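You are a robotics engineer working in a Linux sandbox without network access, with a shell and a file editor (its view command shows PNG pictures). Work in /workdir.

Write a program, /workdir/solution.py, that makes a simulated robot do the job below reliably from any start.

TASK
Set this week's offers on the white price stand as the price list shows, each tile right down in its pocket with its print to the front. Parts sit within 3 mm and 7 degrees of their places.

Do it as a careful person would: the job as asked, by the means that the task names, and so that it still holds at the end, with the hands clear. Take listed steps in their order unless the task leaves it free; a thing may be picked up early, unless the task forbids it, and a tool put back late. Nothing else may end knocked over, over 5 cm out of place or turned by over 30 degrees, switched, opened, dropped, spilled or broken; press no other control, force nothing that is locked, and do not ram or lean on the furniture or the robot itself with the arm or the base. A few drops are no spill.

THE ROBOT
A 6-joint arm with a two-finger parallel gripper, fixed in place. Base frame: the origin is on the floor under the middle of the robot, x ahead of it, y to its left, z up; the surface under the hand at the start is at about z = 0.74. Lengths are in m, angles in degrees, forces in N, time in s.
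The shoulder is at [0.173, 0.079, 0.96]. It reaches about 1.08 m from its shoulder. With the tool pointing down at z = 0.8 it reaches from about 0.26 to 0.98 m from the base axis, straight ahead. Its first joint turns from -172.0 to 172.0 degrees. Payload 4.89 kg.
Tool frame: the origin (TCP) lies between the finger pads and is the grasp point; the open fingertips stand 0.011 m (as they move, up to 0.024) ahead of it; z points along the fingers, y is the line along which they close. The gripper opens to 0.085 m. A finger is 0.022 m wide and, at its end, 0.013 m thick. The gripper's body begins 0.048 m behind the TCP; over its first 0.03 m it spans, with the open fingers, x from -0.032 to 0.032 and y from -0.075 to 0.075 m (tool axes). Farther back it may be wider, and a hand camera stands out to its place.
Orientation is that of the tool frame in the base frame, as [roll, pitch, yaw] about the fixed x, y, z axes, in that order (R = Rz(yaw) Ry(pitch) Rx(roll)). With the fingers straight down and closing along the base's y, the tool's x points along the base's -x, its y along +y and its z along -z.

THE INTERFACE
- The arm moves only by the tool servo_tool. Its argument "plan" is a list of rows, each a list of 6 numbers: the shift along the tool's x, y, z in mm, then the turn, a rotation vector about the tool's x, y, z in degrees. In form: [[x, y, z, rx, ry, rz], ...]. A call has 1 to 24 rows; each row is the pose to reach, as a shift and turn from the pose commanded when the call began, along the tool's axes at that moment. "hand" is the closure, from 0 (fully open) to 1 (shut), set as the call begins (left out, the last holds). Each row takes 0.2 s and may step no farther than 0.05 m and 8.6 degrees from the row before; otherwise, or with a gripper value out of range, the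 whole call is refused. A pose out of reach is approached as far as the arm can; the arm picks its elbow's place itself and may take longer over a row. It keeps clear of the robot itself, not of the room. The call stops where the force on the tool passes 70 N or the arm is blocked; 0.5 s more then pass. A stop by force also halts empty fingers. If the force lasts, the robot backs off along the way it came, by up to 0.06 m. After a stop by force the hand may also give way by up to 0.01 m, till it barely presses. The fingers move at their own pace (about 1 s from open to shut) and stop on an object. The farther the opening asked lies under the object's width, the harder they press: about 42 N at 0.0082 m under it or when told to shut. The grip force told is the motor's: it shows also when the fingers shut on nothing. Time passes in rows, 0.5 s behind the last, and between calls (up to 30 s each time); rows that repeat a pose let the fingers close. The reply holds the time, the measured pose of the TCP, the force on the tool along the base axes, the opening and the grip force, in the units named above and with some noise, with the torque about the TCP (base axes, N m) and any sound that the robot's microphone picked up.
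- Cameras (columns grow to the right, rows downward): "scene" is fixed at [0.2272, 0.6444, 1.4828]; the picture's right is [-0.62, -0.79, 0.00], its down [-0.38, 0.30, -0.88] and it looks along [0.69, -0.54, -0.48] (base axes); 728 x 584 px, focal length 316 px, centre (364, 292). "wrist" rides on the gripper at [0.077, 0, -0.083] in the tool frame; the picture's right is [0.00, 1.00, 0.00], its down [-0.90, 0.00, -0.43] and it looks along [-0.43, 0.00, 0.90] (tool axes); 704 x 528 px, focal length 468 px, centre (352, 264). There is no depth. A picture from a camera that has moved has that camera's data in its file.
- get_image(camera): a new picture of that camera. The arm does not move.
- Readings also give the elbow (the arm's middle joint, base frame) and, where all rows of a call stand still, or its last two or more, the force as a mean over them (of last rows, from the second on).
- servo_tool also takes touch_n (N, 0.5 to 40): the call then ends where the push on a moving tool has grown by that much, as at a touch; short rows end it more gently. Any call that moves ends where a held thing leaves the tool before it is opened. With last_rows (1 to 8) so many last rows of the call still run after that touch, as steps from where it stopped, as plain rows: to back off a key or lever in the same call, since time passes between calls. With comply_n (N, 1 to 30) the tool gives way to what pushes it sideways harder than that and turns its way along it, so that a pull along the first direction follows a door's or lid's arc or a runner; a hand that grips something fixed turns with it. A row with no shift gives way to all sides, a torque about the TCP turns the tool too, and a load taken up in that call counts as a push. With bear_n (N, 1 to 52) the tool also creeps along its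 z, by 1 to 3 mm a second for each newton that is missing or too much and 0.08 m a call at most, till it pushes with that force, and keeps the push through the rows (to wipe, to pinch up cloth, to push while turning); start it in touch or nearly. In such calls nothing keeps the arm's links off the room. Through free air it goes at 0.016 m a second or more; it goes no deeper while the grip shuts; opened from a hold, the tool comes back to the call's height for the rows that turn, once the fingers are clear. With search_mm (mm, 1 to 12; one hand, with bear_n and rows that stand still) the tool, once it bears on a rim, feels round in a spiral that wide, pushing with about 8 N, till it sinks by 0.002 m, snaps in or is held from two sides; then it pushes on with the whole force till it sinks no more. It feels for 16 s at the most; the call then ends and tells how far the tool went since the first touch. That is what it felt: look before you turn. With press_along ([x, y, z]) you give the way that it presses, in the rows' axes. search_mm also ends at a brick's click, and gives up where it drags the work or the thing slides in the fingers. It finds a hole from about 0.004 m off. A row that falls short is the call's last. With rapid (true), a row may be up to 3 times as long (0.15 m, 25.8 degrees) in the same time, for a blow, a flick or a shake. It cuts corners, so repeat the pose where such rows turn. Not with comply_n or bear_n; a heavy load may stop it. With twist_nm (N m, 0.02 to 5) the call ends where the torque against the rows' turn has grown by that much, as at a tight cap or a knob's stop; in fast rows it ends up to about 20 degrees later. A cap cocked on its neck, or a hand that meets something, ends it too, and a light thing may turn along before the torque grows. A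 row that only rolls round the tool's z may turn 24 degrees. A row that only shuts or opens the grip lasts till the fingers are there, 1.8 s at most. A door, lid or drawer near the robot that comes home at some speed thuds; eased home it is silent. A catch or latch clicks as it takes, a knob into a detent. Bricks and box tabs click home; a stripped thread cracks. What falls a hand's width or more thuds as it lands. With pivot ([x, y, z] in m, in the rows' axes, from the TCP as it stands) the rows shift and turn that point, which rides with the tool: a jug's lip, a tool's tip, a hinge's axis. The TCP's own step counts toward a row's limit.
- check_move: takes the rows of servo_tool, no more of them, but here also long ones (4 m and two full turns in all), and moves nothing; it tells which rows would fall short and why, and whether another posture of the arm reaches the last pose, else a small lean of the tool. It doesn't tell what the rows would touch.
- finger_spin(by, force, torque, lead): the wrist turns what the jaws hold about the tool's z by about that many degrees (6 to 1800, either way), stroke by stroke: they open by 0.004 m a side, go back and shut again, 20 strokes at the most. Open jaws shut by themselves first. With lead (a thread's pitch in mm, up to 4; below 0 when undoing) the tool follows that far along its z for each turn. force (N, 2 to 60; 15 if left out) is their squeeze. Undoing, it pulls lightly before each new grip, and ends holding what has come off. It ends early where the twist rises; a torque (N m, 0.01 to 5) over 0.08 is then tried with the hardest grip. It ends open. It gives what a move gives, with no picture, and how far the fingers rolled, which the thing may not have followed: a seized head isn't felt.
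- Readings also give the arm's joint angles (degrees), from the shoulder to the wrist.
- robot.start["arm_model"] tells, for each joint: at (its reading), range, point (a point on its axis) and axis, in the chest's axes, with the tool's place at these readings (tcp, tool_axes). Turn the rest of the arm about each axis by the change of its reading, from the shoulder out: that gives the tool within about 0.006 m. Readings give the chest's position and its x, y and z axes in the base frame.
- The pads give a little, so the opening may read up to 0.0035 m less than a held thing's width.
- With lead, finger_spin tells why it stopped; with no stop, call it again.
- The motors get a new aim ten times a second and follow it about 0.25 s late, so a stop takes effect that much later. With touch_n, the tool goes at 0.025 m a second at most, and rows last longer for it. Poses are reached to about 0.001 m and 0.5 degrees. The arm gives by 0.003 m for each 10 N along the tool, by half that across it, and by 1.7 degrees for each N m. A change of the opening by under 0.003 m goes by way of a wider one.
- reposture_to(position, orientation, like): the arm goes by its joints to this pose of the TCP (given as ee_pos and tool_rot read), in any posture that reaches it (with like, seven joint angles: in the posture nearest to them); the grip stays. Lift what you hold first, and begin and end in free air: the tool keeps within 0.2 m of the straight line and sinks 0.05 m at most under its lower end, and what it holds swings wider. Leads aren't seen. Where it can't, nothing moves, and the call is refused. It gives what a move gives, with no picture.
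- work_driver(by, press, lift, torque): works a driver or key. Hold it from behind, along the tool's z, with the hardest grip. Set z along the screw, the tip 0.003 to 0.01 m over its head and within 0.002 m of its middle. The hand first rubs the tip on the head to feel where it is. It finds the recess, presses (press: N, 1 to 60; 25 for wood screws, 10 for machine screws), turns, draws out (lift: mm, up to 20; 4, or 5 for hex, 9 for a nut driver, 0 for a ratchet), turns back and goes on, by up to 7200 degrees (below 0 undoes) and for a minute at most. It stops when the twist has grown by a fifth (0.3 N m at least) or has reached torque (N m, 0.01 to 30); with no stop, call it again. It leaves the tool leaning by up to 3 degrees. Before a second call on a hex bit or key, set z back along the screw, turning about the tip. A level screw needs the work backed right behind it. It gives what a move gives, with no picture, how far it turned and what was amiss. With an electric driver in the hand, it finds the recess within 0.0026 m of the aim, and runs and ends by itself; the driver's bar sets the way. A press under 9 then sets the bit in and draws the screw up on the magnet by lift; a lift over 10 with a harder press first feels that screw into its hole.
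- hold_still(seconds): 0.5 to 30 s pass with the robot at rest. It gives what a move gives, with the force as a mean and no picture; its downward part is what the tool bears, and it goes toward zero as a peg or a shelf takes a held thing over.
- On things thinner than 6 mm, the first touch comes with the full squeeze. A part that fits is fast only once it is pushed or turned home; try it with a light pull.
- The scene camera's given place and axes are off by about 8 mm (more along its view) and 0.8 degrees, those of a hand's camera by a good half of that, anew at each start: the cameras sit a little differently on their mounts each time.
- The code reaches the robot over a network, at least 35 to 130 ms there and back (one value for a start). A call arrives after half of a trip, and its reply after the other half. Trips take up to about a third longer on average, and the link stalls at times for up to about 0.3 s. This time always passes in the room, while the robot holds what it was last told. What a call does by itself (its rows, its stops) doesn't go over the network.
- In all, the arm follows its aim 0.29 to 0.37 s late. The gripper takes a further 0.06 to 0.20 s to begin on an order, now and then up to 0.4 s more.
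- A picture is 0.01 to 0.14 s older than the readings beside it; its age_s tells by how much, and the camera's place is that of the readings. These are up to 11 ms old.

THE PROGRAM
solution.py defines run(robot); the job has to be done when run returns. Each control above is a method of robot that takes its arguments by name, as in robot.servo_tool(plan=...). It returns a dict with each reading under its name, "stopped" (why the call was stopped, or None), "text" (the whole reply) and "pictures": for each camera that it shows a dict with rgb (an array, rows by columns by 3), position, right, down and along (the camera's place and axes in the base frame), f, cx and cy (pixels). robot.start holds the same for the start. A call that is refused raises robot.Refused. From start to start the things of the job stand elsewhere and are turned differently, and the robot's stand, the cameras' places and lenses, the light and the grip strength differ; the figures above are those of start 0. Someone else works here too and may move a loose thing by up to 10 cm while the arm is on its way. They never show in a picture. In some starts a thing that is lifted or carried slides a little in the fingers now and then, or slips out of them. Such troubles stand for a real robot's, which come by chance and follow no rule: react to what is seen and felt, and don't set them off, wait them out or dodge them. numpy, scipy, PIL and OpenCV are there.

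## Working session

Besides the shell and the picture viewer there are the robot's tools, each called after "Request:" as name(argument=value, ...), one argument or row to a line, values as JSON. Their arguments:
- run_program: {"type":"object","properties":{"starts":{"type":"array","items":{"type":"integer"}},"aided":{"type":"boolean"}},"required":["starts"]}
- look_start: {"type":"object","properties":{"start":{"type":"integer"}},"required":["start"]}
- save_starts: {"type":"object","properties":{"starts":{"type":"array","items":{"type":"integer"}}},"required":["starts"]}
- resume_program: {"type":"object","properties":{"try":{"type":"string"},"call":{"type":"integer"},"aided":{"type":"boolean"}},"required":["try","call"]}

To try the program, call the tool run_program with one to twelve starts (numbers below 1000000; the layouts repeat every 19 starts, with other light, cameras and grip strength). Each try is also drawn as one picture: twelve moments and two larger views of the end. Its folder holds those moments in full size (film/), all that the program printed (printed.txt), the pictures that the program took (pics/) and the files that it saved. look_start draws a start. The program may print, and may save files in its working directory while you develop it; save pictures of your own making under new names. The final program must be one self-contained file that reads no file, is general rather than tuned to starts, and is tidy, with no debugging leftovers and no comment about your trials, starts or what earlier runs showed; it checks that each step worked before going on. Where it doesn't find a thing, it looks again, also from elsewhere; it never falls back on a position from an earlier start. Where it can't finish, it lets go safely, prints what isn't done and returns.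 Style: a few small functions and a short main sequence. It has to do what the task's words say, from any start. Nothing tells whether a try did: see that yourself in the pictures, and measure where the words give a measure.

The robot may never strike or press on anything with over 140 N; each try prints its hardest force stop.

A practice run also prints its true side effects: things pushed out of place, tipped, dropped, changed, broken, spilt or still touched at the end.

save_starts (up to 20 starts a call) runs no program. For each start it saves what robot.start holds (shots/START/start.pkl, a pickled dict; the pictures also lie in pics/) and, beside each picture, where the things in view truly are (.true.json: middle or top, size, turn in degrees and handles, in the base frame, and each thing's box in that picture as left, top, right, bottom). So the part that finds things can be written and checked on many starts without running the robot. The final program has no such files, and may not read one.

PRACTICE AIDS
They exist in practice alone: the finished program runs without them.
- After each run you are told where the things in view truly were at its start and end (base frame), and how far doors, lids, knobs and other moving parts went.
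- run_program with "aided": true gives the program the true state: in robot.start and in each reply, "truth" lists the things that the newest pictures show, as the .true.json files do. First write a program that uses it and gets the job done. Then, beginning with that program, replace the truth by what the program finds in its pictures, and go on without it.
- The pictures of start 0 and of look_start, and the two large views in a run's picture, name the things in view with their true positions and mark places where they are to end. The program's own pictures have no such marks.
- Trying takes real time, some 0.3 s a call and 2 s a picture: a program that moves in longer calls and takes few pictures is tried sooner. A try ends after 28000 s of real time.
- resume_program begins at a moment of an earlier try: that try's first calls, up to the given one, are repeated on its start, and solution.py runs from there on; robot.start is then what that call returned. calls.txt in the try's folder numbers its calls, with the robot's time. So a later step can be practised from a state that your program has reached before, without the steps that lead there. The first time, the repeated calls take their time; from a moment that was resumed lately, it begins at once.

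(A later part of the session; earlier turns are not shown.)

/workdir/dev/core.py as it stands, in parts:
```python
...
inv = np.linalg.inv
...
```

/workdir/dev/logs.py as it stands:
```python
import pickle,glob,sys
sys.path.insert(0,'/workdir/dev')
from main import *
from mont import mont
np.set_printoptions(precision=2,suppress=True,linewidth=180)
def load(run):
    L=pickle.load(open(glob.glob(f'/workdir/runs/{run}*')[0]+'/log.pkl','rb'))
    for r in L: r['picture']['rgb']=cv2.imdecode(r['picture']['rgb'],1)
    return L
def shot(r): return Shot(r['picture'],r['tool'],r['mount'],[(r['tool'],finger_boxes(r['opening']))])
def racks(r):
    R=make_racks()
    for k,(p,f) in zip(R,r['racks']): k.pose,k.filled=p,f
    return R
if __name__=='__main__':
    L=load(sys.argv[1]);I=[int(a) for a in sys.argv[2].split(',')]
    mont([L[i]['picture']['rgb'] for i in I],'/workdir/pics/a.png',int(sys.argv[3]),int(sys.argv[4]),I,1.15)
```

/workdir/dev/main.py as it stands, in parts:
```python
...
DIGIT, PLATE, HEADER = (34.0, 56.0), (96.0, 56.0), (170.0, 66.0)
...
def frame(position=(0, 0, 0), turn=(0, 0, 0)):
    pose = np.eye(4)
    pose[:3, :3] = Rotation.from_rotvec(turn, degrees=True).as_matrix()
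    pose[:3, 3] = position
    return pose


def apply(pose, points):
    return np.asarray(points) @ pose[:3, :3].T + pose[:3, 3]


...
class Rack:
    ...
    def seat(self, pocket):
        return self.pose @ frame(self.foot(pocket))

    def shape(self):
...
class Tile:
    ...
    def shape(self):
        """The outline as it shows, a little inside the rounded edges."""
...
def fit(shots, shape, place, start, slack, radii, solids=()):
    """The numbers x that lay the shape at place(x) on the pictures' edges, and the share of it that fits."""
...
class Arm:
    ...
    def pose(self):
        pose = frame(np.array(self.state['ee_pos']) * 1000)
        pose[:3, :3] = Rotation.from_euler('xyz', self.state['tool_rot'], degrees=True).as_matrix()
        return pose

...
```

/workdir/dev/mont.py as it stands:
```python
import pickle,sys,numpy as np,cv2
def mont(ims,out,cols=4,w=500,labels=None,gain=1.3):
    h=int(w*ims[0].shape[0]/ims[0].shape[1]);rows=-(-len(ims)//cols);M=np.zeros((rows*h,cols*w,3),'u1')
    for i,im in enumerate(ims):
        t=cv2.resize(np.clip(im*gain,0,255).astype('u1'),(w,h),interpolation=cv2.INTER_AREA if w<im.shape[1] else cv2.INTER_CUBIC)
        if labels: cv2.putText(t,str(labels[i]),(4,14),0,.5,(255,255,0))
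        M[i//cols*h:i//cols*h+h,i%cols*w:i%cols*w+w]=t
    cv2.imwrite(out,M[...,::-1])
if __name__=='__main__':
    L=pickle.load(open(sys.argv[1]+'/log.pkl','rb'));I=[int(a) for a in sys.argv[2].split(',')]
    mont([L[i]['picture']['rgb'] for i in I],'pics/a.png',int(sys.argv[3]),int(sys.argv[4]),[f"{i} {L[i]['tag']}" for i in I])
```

Request:
run_program(
  starts=[12,15,16,17,18,19,20,21,22,23,24,25],
  aided=true,
)

```text
start 12: the program ran to its end; ended at 581 s after 344 calls; force stops 0; side effects: none; picture: runs/014_start12/film.png
truly, at the start (base frame, m): price stand middle [0.526, -0.268, 0.816], turned -85.0 degrees; six cans nameplate middle [0.53, 0.081, 0.822], turned -68.0 degrees; number one tile middle [0.506, -0.537, 0.822], turned -84.0 degrees; number two tile middle [0.47, -0.676, 0.78], turned -84.0 degrees; number nine tile middle [0.501, -0.492, 0.822], turned -84.0 degrees; mint water nameplate middle [0.483, 0.062, 0.78], turned -68.0 degrees; number three tile middle [0.456, -0.542, 0.78], turned -84.0 degrees; number eight tile middle [0.51, -0.582, 0.822], turned -84.0 degrees; green tea nameplate middle [0.571, -0.021, 0.822], turned -68.0 degrees; number four tile middle [0.515, -0.627, 0.822], turned -84.0 degrees; number five tile middle [0.465, -0.632, 0.78], turned -84.0 degrees; offer header middle [0.597, 0.049, 0.869], turned -68.0 degrees; number seven tile middle [0.452, -0.497, 0.78], turned -84.0 degrees; number zero tile middle [0.461, -0.587, 0.78], turned -84.0 degrees; number six tile middle [0.52, -0.671, 0.822], turned -84.0 degrees; digit holder middle [0.497, -0.583, 0.774], turned -84.0 degrees
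truly, at the end (base frame, m): price stand middle [0.526, -0.268, 0.816], turned -85.0 degrees; six cans nameplate middle [0.433, -0.188, 0.78], turned -85.0 degrees; number one tile middle [0.439, -0.266, 0.78], turned -85.0 degrees; number two tile middle [0.443, -0.308, 0.78], turned -85.0 degrees; number nine tile middle [0.448, -0.364, 0.78], turned -85.0 degrees; mint water nameplate middle [0.483, -0.184, 0.822], turned -85.0 degrees; number three tile middle [0.493, -0.304, 0.822], turned -85.0 degrees; number eight tile middle [0.497, -0.36, 0.822], turned -85.0 degrees; green tea nameplate middle [0.533, -0.18, 0.864], turned -85.0 degrees; number four tile middle [0.543, -0.3, 0.864], turned -85.0 degrees; number five tile middle [0.547, -0.356, 0.864], turned -85.0 degrees; offer header middle [0.59, -0.262, 0.911], turned -85.0 degrees; jasmine tea nameplate middle [0.525, -0.04, 0.78], turned -68.0 degrees; name holder middle [0.561, 0.034, 0.795], turned -68.0 degrees; price list middle [0.79, -0.482, 0.953], turned -91.0 degrees; number seven tile middle [0.452, -0.497, 0.78], turned -84.0 degrees

start 15: the program ran to its end; ended at 520 s after 314 calls; force stops 0; side effects: none; picture: runs/014_start15/film.png
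truly, at the start (base frame, m): price stand middle [0.636, -0.222, 0.816], turned -92.0 degrees; six cans nameplate middle [0.657, 0.129, 0.822], turned -72.0 degrees; number one tile middle [0.594, -0.483, 0.822], turned -105.0 degrees; number two tile middle [0.511, -0.6, 0.78], turned -105.0 degrees; number nine tile middle [0.606, -0.439, 0.822], turned -105.0 degrees; mint water nameplate middle [0.61, 0.113, 0.78], turned -72.0 degrees; number three tile middle [0.546, -0.47, 0.78], turned -105.0 degrees; number eight tile middle [0.583, -0.526, 0.822], turned -105.0 degrees; green tea nameplate middle [0.692, 0.025, 0.822], turned -72.0 degrees; number four tile middle [0.571, -0.57, 0.822], turned -105.0 degrees; number five tile middle [0.523, -0.557, 0.78], turned -105.0 degrees; offer header middle [0.722, 0.093, 0.869], turned -72.0 degrees; jasmine tea nameplate middle [0.644, 0.009, 0.78], turned -72.0 degrees; name holder middle [0.685, 0.08, 0.795], turned -72.0 degrees
truly, at the end (base frame, m): price stand middle [0.636, -0.222, 0.816], turned -92.0 degrees; six cans nameplate middle [0.553, -0.133, 0.78], turned -92.0 degrees; number one tile middle [0.55, -0.211, 0.78], turned -92.0 degrees; number two tile middle [0.549, -0.253, 0.78], turned -92.0 degrees; number nine tile middle [0.547, -0.309, 0.78], turned -92.0 degrees; mint water nameplate middle [0.603, -0.135, 0.822], turned -92.0 degrees; number three tile middle [0.599, -0.255, 0.822], turned -92.0 degrees; number eight tile middle [0.598, -0.311, 0.822], turned -92.0 degrees; green tea nameplate middle [0.653, -0.136, 0.864], turned -92.0 degrees; number four tile middle [0.65, -0.256, 0.864], turned -92.0 degrees; number five tile middle [0.647, -0.312, 0.864], turned -92.0 degrees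; offer header middle [0.7, -0.224, 0.911], turned -92.0 degrees; jasmine tea nameplate middle [0.644, 0.009, 0.78], turned -72.0 degrees; name holder middle [0.685, 0.08, 0.795], turned -72.0 degrees; number seven tile middle [0.558, -0.426, 0.78], turned -105.0 degrees; price list middle [0.939, -0.421, 0.953], turned -90.0 degrees

start 16: the program ran to its end; ended at 526 s after 308 calls; force stops 0; side effects: none; picture: runs/014_start16/film.png
truly, at the start (base frame, m): price stand middle [0.603, -0.276, 0.816], turned -85.0 degrees; six cans nameplate middle [0.51, 0.102, 0.822], turned -73.0 degrees; number one tile middle [0.578, -0.565, 0.822], turned -59.0 degrees; number two tile middle [0.604, -0.707, 0.78], turned -59.0 degrees; number nine tile middle [0.555, -0.527, 0.822], turned -59.0 degrees; mint water nameplate middle [0.462, 0.088, 0.78], turned -73.0 degrees; number three tile middle [0.535, -0.591, 0.78], turned -59.0 degrees; number eight tile middle [0.601, -0.604, 0.822], turned -59.0 degrees; green tea nameplate middle [0.542, -0.003, 0.822], turned -73.0 degrees; number four tile middle [0.624, -0.643, 0.822], turned -59.0 degrees; number five tile middle [0.581, -0.668, 0.78], turned -59.0 degrees; offer header middle [0.574, 0.064, 0.869], turned -73.0 degrees
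truly, at the end (base frame, m): price stand middle [0.603, -0.276, 0.816], turned -85.0 degrees; six cans nameplate middle [0.509, -0.199, 0.78], turned -85.0 degrees; number one tile middle [0.516, -0.276, 0.78], turned -85.0 degrees; number two tile middle [0.52, -0.318, 0.78], turned -84.0 degrees; number nine tile middle [0.526, -0.374, 0.78], turned -84.0 degrees; mint water nameplate middle [0.559, -0.194, 0.822], turned -84.0 degrees; number three tile middle [0.57, -0.313, 0.822], turned -84.0 degrees; number eight tile middle [0.575, -0.369, 0.822], turned -84.0 degrees; green tea nameplate middle [0.609, -0.189, 0.864], turned -84.0 degrees; number four tile middle [0.62, -0.308, 0.864], turned -84.0 degrees; number five tile middle [0.625, -0.364, 0.864], turned -84.0 degrees; offer header middle [0.667, -0.273, 0.918], turned -85.0 degrees; jasmine tea nameplate middle [0.494, -0.017, 0.78], turned -73.0 degrees; name holder middle [0.536, 0.053, 0.795], turned -73.0 degrees; price list middle [0.897, -0.47, 0.953], turned -90.0 degrees

start 17: the program ran to its end; ended at 566 s after 332 calls; force stops 0; side effects: none; picture: runs/014_start17/film.png
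truly, at the start (base frame, m): price stand middle [0.673, -0.268, 0.816], turned -89.0 degrees; six cans nameplate middle [0.577, 0.085, 0.822], turned -60.0 degrees; number one tile middle [0.697, -0.515, 0.822], turned -94.0 degrees; number two tile middle [0.637, -0.645, 0.78], turned -94.0 degrees; number nine tile middle [0.701, -0.47, 0.822], turned -94.0 degrees; mint water nameplate middle [0.534, 0.06, 0.78], turned -60.0 degrees; number three tile middle [0.648, -0.511, 0.78], turned -94.0 degrees; number eight tile middle [0.694, -0.559, 0.822], turned -94.0 degrees; green tea nameplate middle [0.633, -0.01, 0.822], turned -60.0 degrees; number four tile middle [0.691, -0.604, 0.822], turned -94.0 degrees; number five tile middle [0.641, -0.601, 0.78], turned -94.0 degrees; offer header middle [0.648, 0.063, 0.869], turned -60.0 degrees; number seven tile middle [0.651, -0.466, 0.78], turned -94.0 degrees; number zero tile middle [0.644, -0.556, 0.78], turned -94.0 degrees; jasmine tea nameplate middle [0.589, -0.035, 0.78], turned -60.0 degrees
truly, at the end (base frame, m): price stand middle [0.673, -0.268, 0.816], turned -89.0 degrees; six cans nameplate middle [0.587, -0.183, 0.78], turned -89.0 degrees; number one tile middle [0.588, -0.26, 0.78], turned -89.0 degrees; number two tile middle [0.588, -0.302, 0.78], turned -90.0 degrees; number nine tile middle [0.589, -0.358, 0.78], turned -89.0 degrees; mint water nameplate middle [0.637, -0.182, 0.822], turned -89.0 degrees; number three tile middle [0.638, -0.302, 0.822], turned -89.0 degrees; number eight tile middle [0.638, -0.358, 0.822], turned -89.0 degrees; green tea nameplate middle [0.687, -0.182, 0.864], turned -89.0 degrees; number four tile middle [0.688, -0.301, 0.864], turned -89.0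 degrees; number five tile middle [0.689, -0.358, 0.864], turned -89.0 degrees; offer header middle [0.737, -0.267, 0.911], turned -89.0 degrees; jasmine tea nameplate middle [0.589, -0.035, 0.78], turned -60.0 degrees; name holder middle [0.615, 0.043, 0.795], turned -60.0 degrees; number seven tile middle [0.651, -0.466, 0.78], turned -94.0 degrees; price list middle [0.947, -0.47, 0.953], turned -90.0 degrees

start 18: the program ran to its end; ended at 528 s after 326 calls; force stops 0; side effects: none; picture: runs/014_start18/film.png
truly, at the start (base frame, m): price stand middle [0.564, -0.167, 0.816], turned -82.0 degrees; six cans nameplate middle [0.536, 0.202, 0.822], turned -93.0 degrees; number one tile middle [0.676, -0.464, 0.822], turned -100.0 degrees; number two tile middle [0.602, -0.588, 0.78], turned -100.0 degrees; number nine tile middle [0.684, -0.42, 0.822], turned -100.0 degrees; mint water nameplate middle [0.486, 0.205, 0.78], turned -93.0 degrees; number three tile middle [0.626, -0.455, 0.78], turned -100.0 degrees; number eight tile middle [0.667, -0.509, 0.822], turned -100.0 degrees; green tea nameplate middle [0.531, 0.092, 0.822], turned -93.0 degrees; number four tile middle [0.659, -0.553, 0.822], turned -100.0 degrees; number five tile middle [0.61, -0.544, 0.78], turned -100.0 degrees; offer header middle [0.583, 0.145, 0.869], turned -93.0 degrees; number seven tile middle [0.634, -0.411, 0.78], turned -100.0 degrees; number zero tile middle [0.618, -0.5, 0.78], turned -100.0 degrees; price list middle [0.894, -0.384, 0.953], turned -90.0 degrees; digit holder middle [0.654, -0.506, 0.774], turned -100.0 degrees
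truly, at the end (base frame, m): price stand middle [0.564, -0.167, 0.816], turned -82.0 degrees; six cans nameplate middle [0.467, -0.094, 0.78], turned -81.0 degrees; number one tile middle [0.478, -0.171, 0.78], turned -81.0 degrees; number two tile middle [0.484, -0.212, 0.78], turned -82.0 degrees; number nine tile middle [0.492, -0.268, 0.78], turned -82.0 degrees; mint water nameplate middle [0.516, -0.087, 0.822], turned -82.0 degrees; number three tile middle [0.533, -0.205, 0.822], turned -82.0 degrees; number eight tile middle [0.542, -0.26, 0.822], turned -82.0 degrees; green tea nameplate middle [0.565, -0.08, 0.864], turned -81.0 degrees; number four tile middle [0.583, -0.198, 0.864], turned -81.0 degrees; number five tile middle [0.592, -0.253, 0.864], turned -82.0 degrees; offer header middle [0.628, -0.158, 0.918], turned -82.0 degrees; jasmine tea nameplate middle [0.481, 0.095, 0.78], turned -93.0 degrees; name holder middle [0.545, 0.147, 0.795], turned -93.0 degrees; number seven tile middle [0.634, -0.411, 0.78], turned -100.0 degrees

start 19: the program ran to its end; ended at 598 s after 374 calls; force stops 0; side effects: none; picture: runs/014_start19/film.png
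truly, at the start (base frame, m): price stand middle [0.628, -0.218, 0.816], turned -95.0 degrees; six cans nameplate middle [0.575, 0.134, 0.822], turned -87.0 degrees; number one tile middle [0.582, -0.515, 0.822], turned -104.0 degrees; number two tile middle [0.5, -0.633, 0.78], turned -104.0 degrees; number nine tile middle [0.593, -0.471, 0.822], turned -104.0 degrees; mint water nameplate middle [0.525, 0.131, 0.78], turned -87.0 degrees; number three tile middle [0.533, -0.502, 0.78], turned -104.0 degrees; number eight tile middle [0.57, -0.558, 0.822], turned -104.0 degrees; green tea nameplate middle [0.581, 0.024, 0.822], turned -87.0 degrees; number four tile middle [0.559, -0.602, 0.822], turned -104.0 degrees; number five tile middle [0.511, -0.59, 0.78], turned -104.0 degrees; offer header middle [0.628, 0.082, 0.869], turned -87.0 degrees; jasmine tea nameplate middle [0.531, 0.021, 0.78], turned -87.0 degrees; name holder middle [0.589, 0.08, 0.795], turned -87.0 degrees; thumb nut middle [0.558, 0.305, 0.747], turned 90.0 degrees
truly, at the end (base frame, m): price stand middle [0.628, -0.218, 0.816], turned -95.0 degrees; six cans nameplate middle [0.55, -0.125, 0.78], turned -95.0 degrees; number one tile middle [0.542, -0.202, 0.78], turned -95.0 degrees; number two tile middle [0.539, -0.244, 0.78], turned -95.0 degrees; number nine tile middle [0.534, -0.3, 0.78], turned -95.0 degrees; mint water nameplate middle [0.6, -0.129, 0.822], turned -95.0 degrees; number three tile middle [0.589, -0.249, 0.822], turned -95.0 degrees; number eight tile middle [0.583, -0.305, 0.822], turned -95.0 degrees; green tea nameplate middle [0.649, -0.134, 0.864], turned -95.0 degrees; number four tile middle [0.639, -0.253, 0.864], turned -95.0 degrees; number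 five tile middle [0.634, -0.309, 0.864], turned -95.0 degrees; offer header middle [0.691, -0.229, 0.918], turned -95.0 degrees; jasmine tea nameplate middle [0.531, 0.021, 0.78], turned -87.0 degrees; name holder middle [0.589, 0.08, 0.795], turned -87.0 degrees; price list middle [0.895, -0.412, 0.953], turned -90.0 degrees; number seven tile middle [0.544, -0.459, 0.78], turned -104.0 degrees

start 20: the program ran to its end; ended at 529 s after 315 calls; force stops 0; side effects: ps on the floor; picture: runs/014_start20/film.png
truly, at the start (base frame, m): price stand middle [0.621, -0.166, 0.816], turned -87.0 degrees; six cans nameplate middle [0.692, 0.218, 0.822], turned -88.0 degrees; number one tile middle [0.671, -0.457, 0.822], turned -88.0 degrees; number two tile middle [0.625, -0.594, 0.78], turned -88.0 degrees; number nine tile middle [0.67, -0.412, 0.822], turned -88.0 degrees; mint water nameplate middle [0.642, 0.217, 0.78], turned -88.0 degrees; number three tile middle [0.621, -0.459, 0.78], turned -88.0 degrees; number eight tile middle [0.672, -0.502, 0.822], turned -88.0 degrees; green tea nameplate middle [0.696, 0.108, 0.822], turned -88.0 degrees; number four tile middle [0.674, -0.547, 0.822], turned -88.0 degrees; number five tile middle [0.624, -0.549, 0.78], turned -88.0 degrees; offer header middle [0.744, 0.165, 0.869], turned -88.0 degrees; number seven tile middle [0.62, -0.414, 0.78], turned -88.0 degrees; price list middle [0.947, -0.37, 0.953], turned -90.0 degrees; jasmine tea nameplate middle [0.646, 0.107, 0.78], turned -88.0 degrees
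truly, at the end (base frame, m): price stand middle [0.621, -0.166, 0.816], turned -87.0 degrees; six cans nameplate middle [0.53, -0.085, 0.78], turned -87.0 degrees; number one tile middle [0.534, -0.163, 0.78], turned -87.0 degrees; number nine tile middle [0.539, -0.261, 0.78], turned -87.0 degrees; mint water nameplate middle [0.58, -0.082, 0.822], turned -87.0 degrees; number three tile middle [0.586, -0.202, 0.822], turned -87.0 degrees; number eight tile middle [0.589, -0.258, 0.822], turned -86.0 degrees; green tea nameplate middle [0.63, -0.08, 0.864], turned -87.0 degrees; number four tile middle [0.636, -0.199, 0.864], turned -87.0 degrees; number five tile middle [0.639, -0.255, 0.864], turned -87.0 degrees; offer header middle [0.684, -0.163, 0.911], turned -87.0 degrees; jasmine tea nameplate middle [0.646, 0.107, 0.78], turned -88.0 degrees; name holder middle [0.705, 0.164, 0.795], turned -88.0 degrees; number seven tile middle [0.62, -0.414, 0.78], turned -88.0 degrees
TROUBLE the digit for step 1, +34 mm from the middle it slipped out of the fingers 64 [ 530.  112. 1136.]

start 21: the program ran to its end; ended at 557 s after 326 calls; force stops 0; side effects: none; picture: runs/014_start21/film.png
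truly, at the start (base frame, m): price stand middle [0.72, -0.179, 0.816], turned -94.0 degrees; six cans nameplate middle [0.725, 0.182, 0.822], turned -126.0 degrees; number one tile middle [0.676, -0.441, 0.822], turned -72.0 degrees; number two tile middle [0.671, -0.585, 0.78], turned -72.0 degrees; number nine tile middle [0.662, -0.399, 0.822], turned -72.0 degrees; mint water nameplate middle [0.685, 0.211, 0.78], turned -126.0 degrees; number three tile middle [0.628, -0.457, 0.78], turned -72.0 degrees; number eight tile middle [0.69, -0.484, 0.822], turned -72.0 degrees; green tea nameplate middle [0.661, 0.093, 0.822], turned -126.0 degrees; number four tile middle [0.704, -0.527, 0.822], turned -72.0 degrees; number five tile middle [0.657, -0.543, 0.78], turned -72.0 degrees; offer header middle [0.734, 0.108, 0.869], turned -126.0 degrees; jasmine tea nameplate middle [0.62, 0.122, 0.78], turned -126.0 degrees; name holder middle [0.702, 0.131, 0.795], turned -126.0 degrees
truly, at the end (base frame, m): price stand middle [0.72, -0.179, 0.816], turned -94.0 degrees; six cans nameplate middle [0.639, -0.087, 0.78], turned -93.0 degrees; number one tile middle [0.635, -0.165, 0.78], turned -93.0 degrees; number two tile middle [0.631, -0.207, 0.78], turned -93.0 degrees; number nine tile middle [0.628, -0.262, 0.78], turned -93.0 degrees; mint water nameplate middle [0.689, -0.09, 0.822], turned -93.0 degrees; number three tile middle [0.682, -0.21, 0.822], turned -93.0 degrees; number eight tile middle [0.678, -0.265, 0.822], turned -93.0 degrees; green tea nameplate middle [0.739, -0.093, 0.864], turned -94.0 degrees; number four tile middle [0.731, -0.213, 0.864], turned -93.0 degrees; number five tile middle [0.728, -0.269, 0.864], turned -94.0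 degrees; offer header middle [0.783, -0.183, 0.911], turned -94.0 degrees; name holder middle [0.702, 0.131, 0.795], turned -126.0 degrees; jasmine tea nameplate middle [0.62, 0.122, 0.78], turned -126.0 degrees; price list middle [0.99, -0.371, 0.953], turned -89.0 degrees; number seven tile middle [0.614, -0.415, 0.78], turned -72.0 degrees

start 22: the program ran to its end; ended at 478 s after 290 calls; force stops 0; side effects: none; picture: runs/014_start22/film.png
truly, at the start (base frame, m): price stand middle [0.574, -0.275, 0.816], turned -93.0 degrees; six cans nameplate middle [0.573, 0.118, 0.822], turned -88.0 degrees; number one tile middle [0.484, -0.523, 0.822], turned -68.0 degrees; number two tile middle [0.488, -0.667, 0.78], turned -68.0 degrees; number nine tile middle [0.467, -0.481, 0.822], turned -68.0 degrees; mint water nameplate middle [0.523, 0.116, 0.78], turned -88.0 degrees; number three tile middle [0.437, -0.542, 0.78], turned -68.0 degrees; number eight tile middle [0.501, -0.565, 0.822], turned -68.0 degrees; green tea nameplate middle [0.577, 0.008, 0.822], turned -88.0 degrees; number four tile middle [0.518, -0.607, 0.822], turned -68.0 degrees; number five tile middle [0.471, -0.625, 0.78], turned -68.0 degrees; offer header middle [0.625, 0.064, 0.869], turned -88.0 degrees; number seven tile middle [0.421, -0.5, 0.78], turned -68.0 degrees; number zero tile middle [0.454, -0.584, 0.78], turned -68.0 degrees
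truly, at the end (base frame, m): price stand middle [0.574, -0.275, 0.816], turned -93.0 degrees; six cans nameplate middle [0.493, -0.184, 0.78], turned -93.0 degrees; number one tile middle [0.489, -0.261, 0.78], turned -94.0 degrees; number two tile middle [0.486, -0.303, 0.78], turned -94.0 degrees; number nine tile middle [0.483, -0.359, 0.78], turned -93.0 degrees; mint water nameplate middle [0.543, -0.186, 0.822], turned -93.0 degrees; number three tile middle [0.536, -0.307, 0.822], turned -93.0 degrees; number eight tile middle [0.533, -0.362, 0.822], turned -93.0 degrees; green tea nameplate middle [0.593, -0.19, 0.864], turned -93.0 degrees; number four tile middle [0.586, -0.309, 0.864], turned -93.0 degrees; number five tile middle [0.583, -0.365, 0.864], turned -94.0 degrees; offer header middle [0.638, -0.278, 0.911], turned -93.0 degrees; jasmine tea nameplate middle [0.527, 0.006, 0.78], turned -88.0 degrees; name holder middle [0.586, 0.063, 0.795], turned -88.0 degrees; price list middle [0.847, -0.47, 0.953], turned -90.0 degrees

start 23: the program ran to its end; ended at 607 s after 356 calls; force stops 0; side effects: none; picture: runs/014_start23/film.png
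truly, at the start (base frame, m): price stand middle [0.488, -0.306, 0.816], turned 170.0 degrees; six cans nameplate middle [0.564, 0.019, 0.822], turned -105.0 degrees; number one tile middle [0.532, -0.544, 0.822], turned -74.0 degrees; number two tile middle [0.522, -0.687, 0.78], turned -74.0 degrees; number nine tile middle [0.52, -0.501, 0.822], turned -74.0 degrees; mint water nameplate middle [0.516, 0.032, 0.78], turned -105.0 degrees; number three tile middle [0.484, -0.558, 0.78], turned -74.0 degrees; number eight tile middle [0.545, -0.587, 0.822], turned -74.0 degrees; green tea nameplate middle [0.536, -0.088, 0.822], turned -105.0 degrees; number four tile middle [0.558, -0.63, 0.822], turned -74.0 degrees; number five tile middle [0.51, -0.644, 0.78], turned -74.0 degrees; offer header middle [0.598, -0.048, 0.869], turned -105.0 degrees; jasmine tea nameplate middle [0.487, -0.075, 0.78], turned -105.0 degrees; name holder middle [0.561, -0.037, 0.795], turned -105.0 degrees; price list middle [0.789, -0.455, 0.953], turned -91.0 degrees
truly, at the end (base frame, m): price stand middle [0.488, -0.306, 0.816], turned 170.0 degrees; six cans nameplate middle [0.588, -0.236, 0.78], turned 170.0 degrees; number one tile middle [0.511, -0.222, 0.78], turned 170.0 degrees; number two tile middle [0.47, -0.215, 0.78], turned 170.0 degrees; number nine tile middle [0.415, -0.205, 0.78], turned 170.0 degrees; mint water nameplate middle [0.579, -0.285, 0.822], turned 170.0 degrees; number three tile middle [0.461, -0.264, 0.822], turned 170.0 degrees; number eight tile middle [0.406, -0.255, 0.822], turned 170.0 degrees; green tea nameplate middle [0.571, -0.334, 0.864], turned 170.0 degrees; number four tile middle [0.452, -0.313, 0.864], turned 170.0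 degrees; number five tile middle [0.397, -0.304, 0.864], turned 170.0 degrees; offer header middle [0.477, -0.369, 0.911], turned 170.0 degrees; price list middle [0.789, -0.455, 0.953], turned -91.0 degrees; number seven tile middle [0.472, -0.515, 0.78], turned -74.0 degrees; digit holder middle [0.531, -0.591, 0.774], turned -74.0 degrees; number zero tile middle [0.497, -0.601, 0.78], turned -74.0 degrees

start 24: the program crashed; ended at 83 s after 49 calls; force stops 0; side effects: none; picture: runs/014_start24/film.png
truly, at the start (base frame, m): price stand middle [0.596, -0.164, 0.816], turned -93.0 degrees; six cans nameplate middle [0.561, 0.189, 0.822], turned -96.0 degrees; number one tile middle [0.728, -0.474, 0.822], turned -98.0 degrees; number two tile middle [0.66, -0.601, 0.78], turned -98.0 degrees; number nine tile middle [0.734, -0.429, 0.822], turned -98.0 degrees; mint water nameplate middle [0.512, 0.194, 0.78], turned -96.0 degrees; number three tile middle [0.678, -0.468, 0.78], turned -98.0 degrees; number eight tile middle [0.722, -0.519, 0.822], turned -98.0 degrees; green tea nameplate middle [0.55, 0.079, 0.822], turned -96.0 degrees; number four tile middle [0.716, -0.563, 0.822], turned -98.0 degrees; number five tile middle [0.666, -0.557, 0.78], turned -98.0 degrees; offer header middle [0.606, 0.129, 0.869], turned -96.0 degrees; jasmine tea nameplate middle [0.501, 0.084, 0.78], turned -96.0 degrees; name holder middle [0.567, 0.133, 0.795], turned -96.0 degrees
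truly, at the end (base frame, m): price stand middle [0.596, -0.164, 0.816], turned -93.0 degrees; six cans nameplate middle [0.561, 0.189, 0.822], turned -96.0 degrees; number one tile middle [0.728, -0.474, 0.822], turned -98.0 degrees; number two tile middle [0.66, -0.601, 0.78], turned -98.0 degrees; number nine tile middle [0.734, -0.429, 0.822], turned -98.0 degrees; mint water nameplate middle [0.512, 0.194, 0.78], turned -96.0 degrees; number three tile middle [0.678, -0.468, 0.78], turned -98.0 degrees; number eight tile middle [0.722, -0.519, 0.822], turned -98.0 degrees; green tea nameplate middle [0.55, 0.079, 0.822], turned -96.0 degrees; number four tile middle [0.716, -0.563, 0.822], turned -98.0 degrees; number five tile middle [0.666, -0.557, 0.78], turned -98.0 degrees; offer header middle [0.606, 0.129, 0.869], turned -96.0 degrees; jasmine tea nameplate middle [0.501, 0.084, 0.78], turned -96.0 degrees; name holder middle [0.567, 0.133, 0.795], turned -96.0 degrees; number seven tile middle [0.684, -0.423, 0.78], turned -98.0 degrees; price list middle [0.947, -0.37, 0.953], turned -90.0 degrees
Traceback (most recent call last):
  File "solution.py", line 625, in run
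    try: _run(Spy(robot))
         ~~~~^^^^^^^^^^^^
  File "solution.py", line 569, in run
    shots, tiles = find_stand(arm, stand), []
                   ~~~~~~~~~~^^^^^^^^^^^^
  File "solution.py", line 393, in find_stand
    raise Trouble('the stand was not found')
<run_path>.Trouble: the stand was not found

start 25: the program ran to its end; ended at 503 s after 320 calls; force stops 0; side effects: none; picture: runs/014_start25/film.png
truly, at the start (base frame, m): price stand middle [0.539, -0.176, 0.816], turned -95.0 degrees; six cans nameplate middle [0.434, 0.167, 0.822], turned -86.0 degrees; number one tile middle [0.589, -0.448, 0.822], turned -118.0 degrees; number two tile middle [0.482, -0.544, 0.78], turned -118.0 degrees; number nine tile middle [0.61, -0.408, 0.822], turned -118.0 degrees; mint water nameplate middle [0.384, 0.164, 0.78], turned -86.0 degrees; number three tile middle [0.545, -0.425, 0.78], turned -118.0 degrees; number eight tile middle [0.569, -0.488, 0.822], turned -118.0 degrees; green tea nameplate middle [0.441, 0.057, 0.822], turned -86.0 degrees; number four tile middle [0.548, -0.528, 0.822], turned -118.0 degrees; number five tile middle [0.503, -0.505, 0.78], turned -118.0 degrees; offer header middle [0.487, 0.115, 0.869], turned -86.0 degrees; number six tile middle [0.527, -0.568, 0.822], turned -118.0 degrees; number zero tile middle [0.524, -0.465, 0.78], turned -118.0 degrees; number seven tile middle [0.566, -0.385, 0.78], turned -118.0 degrees
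truly, at the end (base frame, m): price stand middle [0.539, -0.176, 0.816], turned -95.0 degrees; six cans nameplate middle [0.461, -0.083, 0.78], turned -95.0 degrees; number one tile middle [0.455, -0.16, 0.78], turned -95.0 degrees; number two tile middle [0.451, -0.203, 0.78], turned -95.0 degrees; number nine tile middle [0.446, -0.258, 0.78], turned -95.0 degrees; mint water nameplate middle [0.511, -0.087, 0.822], turned -95.0 degrees; number three tile middle [0.501, -0.207, 0.822], turned -95.0 degrees; number eight tile middle [0.496, -0.262, 0.822], turned -95.0 degrees; green tea nameplate middle [0.561, -0.091, 0.864], turned -95.0 degrees; number four tile middle [0.551, -0.211, 0.864], turned -95.0 degrees; number five tile middle [0.546, -0.267, 0.864], turned -95.0 degrees; offer header middle [0.603, -0.181, 0.911], turned -95.0 degrees; name holder middle [0.448, 0.113, 0.795], turned -86.0 degrees; jasmine tea nameplate middle [0.391, 0.054, 0.78], turned -86.0 degrees; price list middle [0.797, -0.37, 0.953], turned -90.0 degrees; number seven tile middle [0.566, -0.385, 0.78], turned -118.0 degrees
```

```bash
cd /workdir/runs; cat 014_start24/out.txt; for s in 16 18 19; do echo == $s; grep -A26 "pick.*header" 014_start$s/out.txt | cut -c1-110 | sed 's/stopped in row//; s/the force on the tool changed by//' | head -$((s==16?24:10)); done; grep -c search_rack 014*/out.txt | tr '\n' ' '; grep -h -B1 search_rack 014*/out.txt | grep "fit_rack" | grep -v " 8 digit" | cut -c1-60 | head -30
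```

```text
  search_rack 2 stand [ 586.7  -161.67  740.  ]
  calibrate 7 False [-0. -0.  0.  0. -0. -0.]
  search_rack 10 stand [ 586.67 -160.83  740.  ]
  calibrate 15 False [-0. -0.  0.  0. -0. -0.]
  search_rack 18 stand [ 585.05 -160.85  740.  ]
  calibrate 23 False [-0. -0.  0.  0. -0. -0.]== 16
  pick 49 the header for step 4, +0 mm from the middle
  fit_tile 50 [-0.49 -0.4   1.03 -0.    0.    0.03] 0.91
  fit_rack 50 stand [ 0.63  0.51 -0.03] 0.9
  fit_tile 51 [-0.06 -0.41  0.36 -0.    0.    0.03] 0.82
  fit_rack 51 stand [ 0.02 -0.11 -0.02] 0.89
  stop 228  6:  [ 0.8 -0.2 -1.3]
  fit_tile 52 [-0.27 -0.28 -2.03  0.01 -0.1   0.04] 0.55
  fit_rack 52 stand [-0.22 -0.17 -0.  ] 0.88
  stop 234  8:  [ 1.2 -0.3  0.9]
  fit_rack 53 stand [-0.36 -0.02  0.01] 0.85
  fit_tile 53 [-0.03 -0.    0.    6.97 -0.   -0.03] 0.62
  fit_rack 54 name  [0.17 0.33 0.01] 0.96
  fit_tile 54 [ 0.01  0.02  0.05  0.11 -0.01  0.1 ] 0.96
  pick 54 the nameplate for step 1, -86 mm from the middle
  fit_tile 55 [-0.59 -0.35  0.19  0.02  0.07 -0.  ] 0.88
  fit_rack 55 stand [-0.03  0.54 -0.01] 0.83
  fit_tile 56 [-0.22 -0.34  0.43  0.01  0.01  0.02] 0.97
  fit_rack 56 stand [-0.12 -0.07 -0.06] 0.84
  fit_rack 57 stand [0.07 0.12 0.01] 0.81
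  fit_tile 57 [-0.06  0.02  0.04  1.06 -0.02  0.14] 0.57
  fit_rack 58 name  [-0.05 -0.13  0.02] 0.94
  fit_tile 58 [ 0.03 -0.02  0.03  0.1  -0.01 -0.03] 1.0
  pick 58 the nameplate for step 2, -86 mm from the middle
  fit_tile 59 [-0.63 -0.35  0.29  0.02  0.07  0.  ] 0.89
== 18
  pick 54 the header for step 4, +0 mm from the middle
  fit_tile 55 [-0.37  0.66  2.43  0.05 -0.11 -0.02] 0.88
  fit_rack 55 stand [ 0.41  0.18 -0.04] 0.88
  fit_tile 56 [-0.05  0.68  0.25  0.04 -0.19 -0.02] 0.76
  fit_rack 56 stand [ 0.35 -0.22 -0.02] 0.84
  stop 240  5:  [-0.6  1.  -0.5]
  fit_tile 57 [ 0.37  0.54 -0.92  0.   -0.17 -0.03] 0.65
  fit_rack 57 stand [-0.13  0.03  0.03] 0.82
  stop 246  7:  [ 1.2  0.4 -1.2]
  fit_tile 58 [-0.97  0.49 -1.77  0.01 -0.2  -0.04] 0.55
== 19
  pick 57 the header for step 4, +0 mm from the middle
  fit_tile 58 [-1.27 -0.67  3.19  0.03 -0.17  0.04] 0.6
  fit_rack 58 stand [ 0.23  0.64 -0.05] 0.88
  fit_tile 59 [-0.11 -0.61  0.04  0.   -0.32  0.02] 0.59
  fit_rack 59 stand [ 0.08 -0.54 -0.01] 0.87
  stop 258  7:  [ 0.1 -0.2  2.1]
  fit_tile 60 [ 0.19  0.46 11.77 -0.01 -0.01 -0.04] 0.62
  fit_rack 60 stand [-0.    0.16  0.01] 0.86
  stop 263  3:  [ 0.3  0.2 -0.7]
  stop 264  5:  [0.7 0.4 1. ]
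014_start12/out.txt:6 014_start15/out.txt:6 014_start16/out.txt:5 014_start17/out.txt:7 014_start18/out.txt:6 014_start19/out.txt:6 014_start20/out.txt:5 014_start21/out.txt:7 014_start22/out.txt:4 014_start23/out.txt:9 014_start24/out.txt:3 014_start25/out.txt:4   fit_rack 56 stand [ 0.06 -0.28 -0.05] 0.66
  fit_rack 62 stand [ 0.41 -0.19 -0.02] 0.66
  fit_rack 68 stand [ 0.08 -0.11  0.01] 0.68
  fit_rack 29 stand [-0.06 -0.12  0.06] 0.69
  fit_rack 42 stand [ 0.36  0.26 -0.08] 0.69
  fit_rack 63 stand [-0.15  0.41  0.02] 0.69
  fit_rack 29 stand [ 0.15 -0.12  0.06] 0.66
  fit_rack 42 stand [ 0.02 -0.2  -0.03] 0.64
  fit_rack 21 stand [ 0.47  0.62 -0.11] 0.66
  fit_rack 30 stand [0.12 0.41 0.11] 0.67
  fit_rack 60 stand [ 0.18  0.3  -0.12] 0.67
  fit_rack 69 stand [ 0.52  0.02 -0.03] 0.67
  fit_rack 29 stand [-0.17  0.09  0.01] 0.6
  fit_rack 38 stand [ 0.06  0.13 -0.05] 0.65
  fit_rack 47 stand [ 0.16  0.01 -0.02] 0.64
  fit_rack 30 stand [ 0.46  0.09 -0.04] 0.65
  fit_rack 36 stand [-0.15 -0.32  0.08] 0.7
  fit_rack 42 stand [-0.08  0.27 -0.08] 0.67
  fit_rack 29 stand [ 0.56 -0.13 -0.01] 0.6
  fit_rack 35 stand [ 0.11  0.16 -0.02] 0.53
  fit_rack 21 stand [-0.27  0.17  0.19] 0.68
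  fit_rack 34 stand [ 0.02  0.17 -0.06] 0.63
  fit_rack 43 stand [ 0.15  0.03 -0.06] 0.67
  fit_rack 52 stand [ 0.05 -0.08  0.  ] 0.65
  fit_rack 53 stand [ 0.2  -0.39 -0.09] 0.68
  fit_rack 20 stand [ 0.88  0.53 -0.98] 0.19
  fit_rack 26 stand [ 0.22  0.84 -0.92] 0.23
  fit_rack 35 stand [-0.75 -1.36 -0.19] 0.2
  fit_rack 44 stand [ 0.18 -0.31  0.2 ] 0.44
  fit_rack 53 stand [ 0.  0. -0.] 0.0
```

```bash
cd /workdir; grep -l "fit_rack 53 stand \[ 0.  0. -0.\] 0.0" runs/014*/out.txt; python3 - <<'E'
import sys; sys.path.insert(0,'dev')
from logs import *
ims=[];lab=[]
for run,I in (('014_start16',(50,51,52,53)),('014_start23',(20,26,53)),('014_start24',(3,5))):
    L=load(run)
    for i in I:
        ims.append(L[i]['picture']['rgb']);lab.append(f'{run[-2:]} {i}')
        if run[-2:]=='16':
            r=L[i];t=r['truth']['offer header'];R=racks(r);print(apply(inv(R[0].seat((3,0,HEADER))),np.array(t['centre'])*1000)-[0,0,33],t['tilt'],t['foot_top_z'],None if r['hold'] is None else apply(inv(r['tool']@r['hold']),np.array(t['centre'])*1000)-[0,0,33])
mont(ims,'pics/a.png',3,520,lab,1.1)
E
```

```text
runs/014_start23/out.txt
[-1.07 -0.59 83.61] 0 [0.961, 1.028] [-0.42  0.45  0.48]
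[-0.63 -0.19 60.61] 0 [0.938, 1.005] [ 0.04  0.06 -0.74]
[ 1.22 -1.28 59.61] 1 [0.935, 1.005] [ 0.49  0.49 -0.3 ]
[2.62 0.79 7.61] 5 [0.878, 0.958] None
```

View /workdir/pics/a.png

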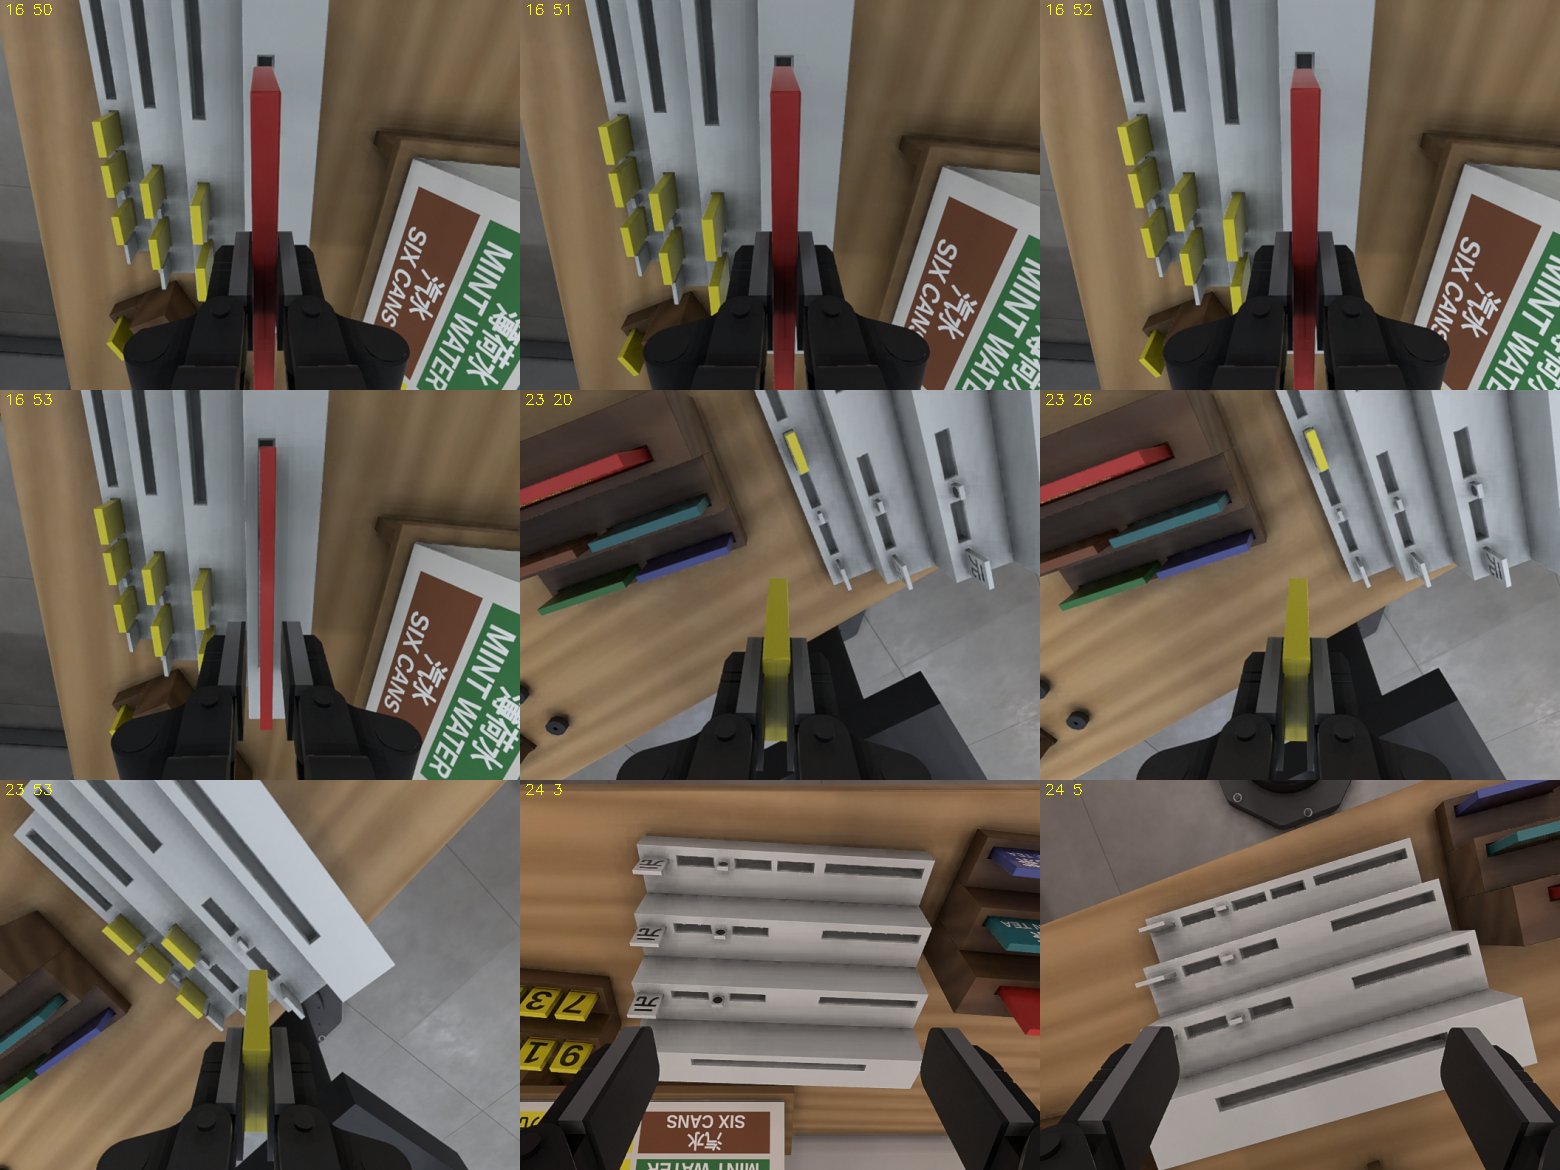

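```bash
cd /workdir; grep -B3 -A2 "fit_rack 20 stand\|fit_rack 53 stand" runs/014_start23/out.txt | cut -c1-130; head -3 runs/014_start23/calls.txt | cut -c1-300;  python3 - <<'E'
import sys; sys.path.insert(0,'dev')
from logs import *
L=load('014_start23')
for i in (19,20,25,26,52,53): print(i,L[i]['call'],L[i]['tool'][:3,3],Rotation.from_matrix(L[i]['tool'][:3,:3]).as_euler('xyz',degrees=True))
L=load('014_start24'); S=[shot(r) for r in L[3:8]]; stand=racks(L[3])[0]; m=S[0].mount
def place(x):
    for s in S: s.mount=m@frame(x[:3],x[3:6])
    return stand.pose@frame(x[6:9],(0,0,x[9]))
for radii in ((14,10,6,4,2,2),(20,14,10,6,4,2,2),(14,14,14,10,10,6,4,2,2),(24,24,14,14,10,6,4,2,2)):
    print(fit(S,stand.shape(),place,np.zeros(10),100,radii))
E
```

```text
  fit_rack 16 stand [ 0.18 -0.33  0.02] 0.94
  fit_tile 17 [ 0.28  0.37 -0.48  0.    0.11 -0.  ] 0.73
  fit_rack 17 stand [-0.2  -0.02  0.05] 0.7
  fit_rack 20 stand [ 1.89  0.34 -0.82] 0.92
  fit_rack 20 stand [-1.07 -0.18  2.17] 0.91
  fit_rack 20 stand [ 4.59  3.52 -3.81] 0.92
  fit_rack 20 stand [ 1.53 -0.14 -0.26] 0.31
  fit_rack 20 stand [ 1.45 -0.62 -0.66] 0.09
  fit_rack 20 stand [0.41 1.13 0.18] 0.23
  fit_rack 20 stand [ 1.92 -0.41 -0.31] 0.17
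  fit_rack 20 stand [ 0.88  0.53 -0.98] 0.19
  search_rack 20 stand [ 488.08 -305.04  739.35]
  fit_rack 21 stand [ 0.27  0.48 -0.03] 0.96
--
  fit_rack 49 stand [ 0.07 -0.2   0.06] 0.86
  fit_tile 50 [ 0.02  0.46 -0.15 -0.01 -0.08  0.  ] 0.85
  fit_rack 50 stand [-0.27 -0.24  0.13] 0.65
  fit_rack 53 stand [-0.83 -0.33 -0.9 ] 0.93
  fit_rack 53 stand [-0.82 -0.38  2.1 ] 0.93
  fit_rack 53 stand [-0.14 -0.36 -0.46] 0.23
  fit_rack 53 stand [0.89 0.09 0.31] 0.15
  fit_rack 53 stand [ 0.59 -0.17  0.23] 0.22
  fit_rack 53 stand [ 0.19  0.33 -0.13] 0.14
  fit_rack 53 stand [ 0.41  0.04 -0.05] 0.09
  fit_rack 53 stand [ 0.  0. -0.] 0.0
  search_rack 53 stand [ 487.88 -304.8   739.35]
  fit_rack 54 stand [-0.03  0.61  0.03] 0.92
1 1.6 s servo_tool
2 4.1 s servo_tool
3 4.2 s get_image
19 67 [ 479.03 -168.21 1042.89] [177.73  -0.61 -33.39]
20 69 [ 478.69 -170.15 1042.88] [177.73  -0.62 -33.89]
25 85 [ 478.89 -168.77 1045.01] [177.81  -0.14 -33.62]
26 87 [ 478.48 -170.89 1046.1 ] [177.8   -0.15 -33.61]
52 190 [ 435.35 -323.77 1055.  ] [176.81  -1.79 -50.41]
53 192 [ 434.54 -323.66 1055.11] [176.82  -1.78 -50.41]
(array([-3.15, -3.35,  9.16, -0.87,  0.31, -0.36, -1.71,  4.25, -3.02,  0.31]), np.float64(0.5590971743625086))
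(array([-3.34,  3.71,  7.8 , -0.58,  0.  , -0.16,  2.16,  8.61,  0.14,  0.09]), np.float64(0.9537763823478109))
(array([-3.34,  3.7 ,  7.8 , -0.58,  0.  , -0.16,  2.16,  8.61,  0.14,  0.09]), np.float64(0.9537763823478109))
(array([-3.34,  3.7 ,  7.8 , -0.58,  0.  , -0.17,  2.16,  8.61,  0.14,  0.09]), np.float64(0.953253096110239))
```

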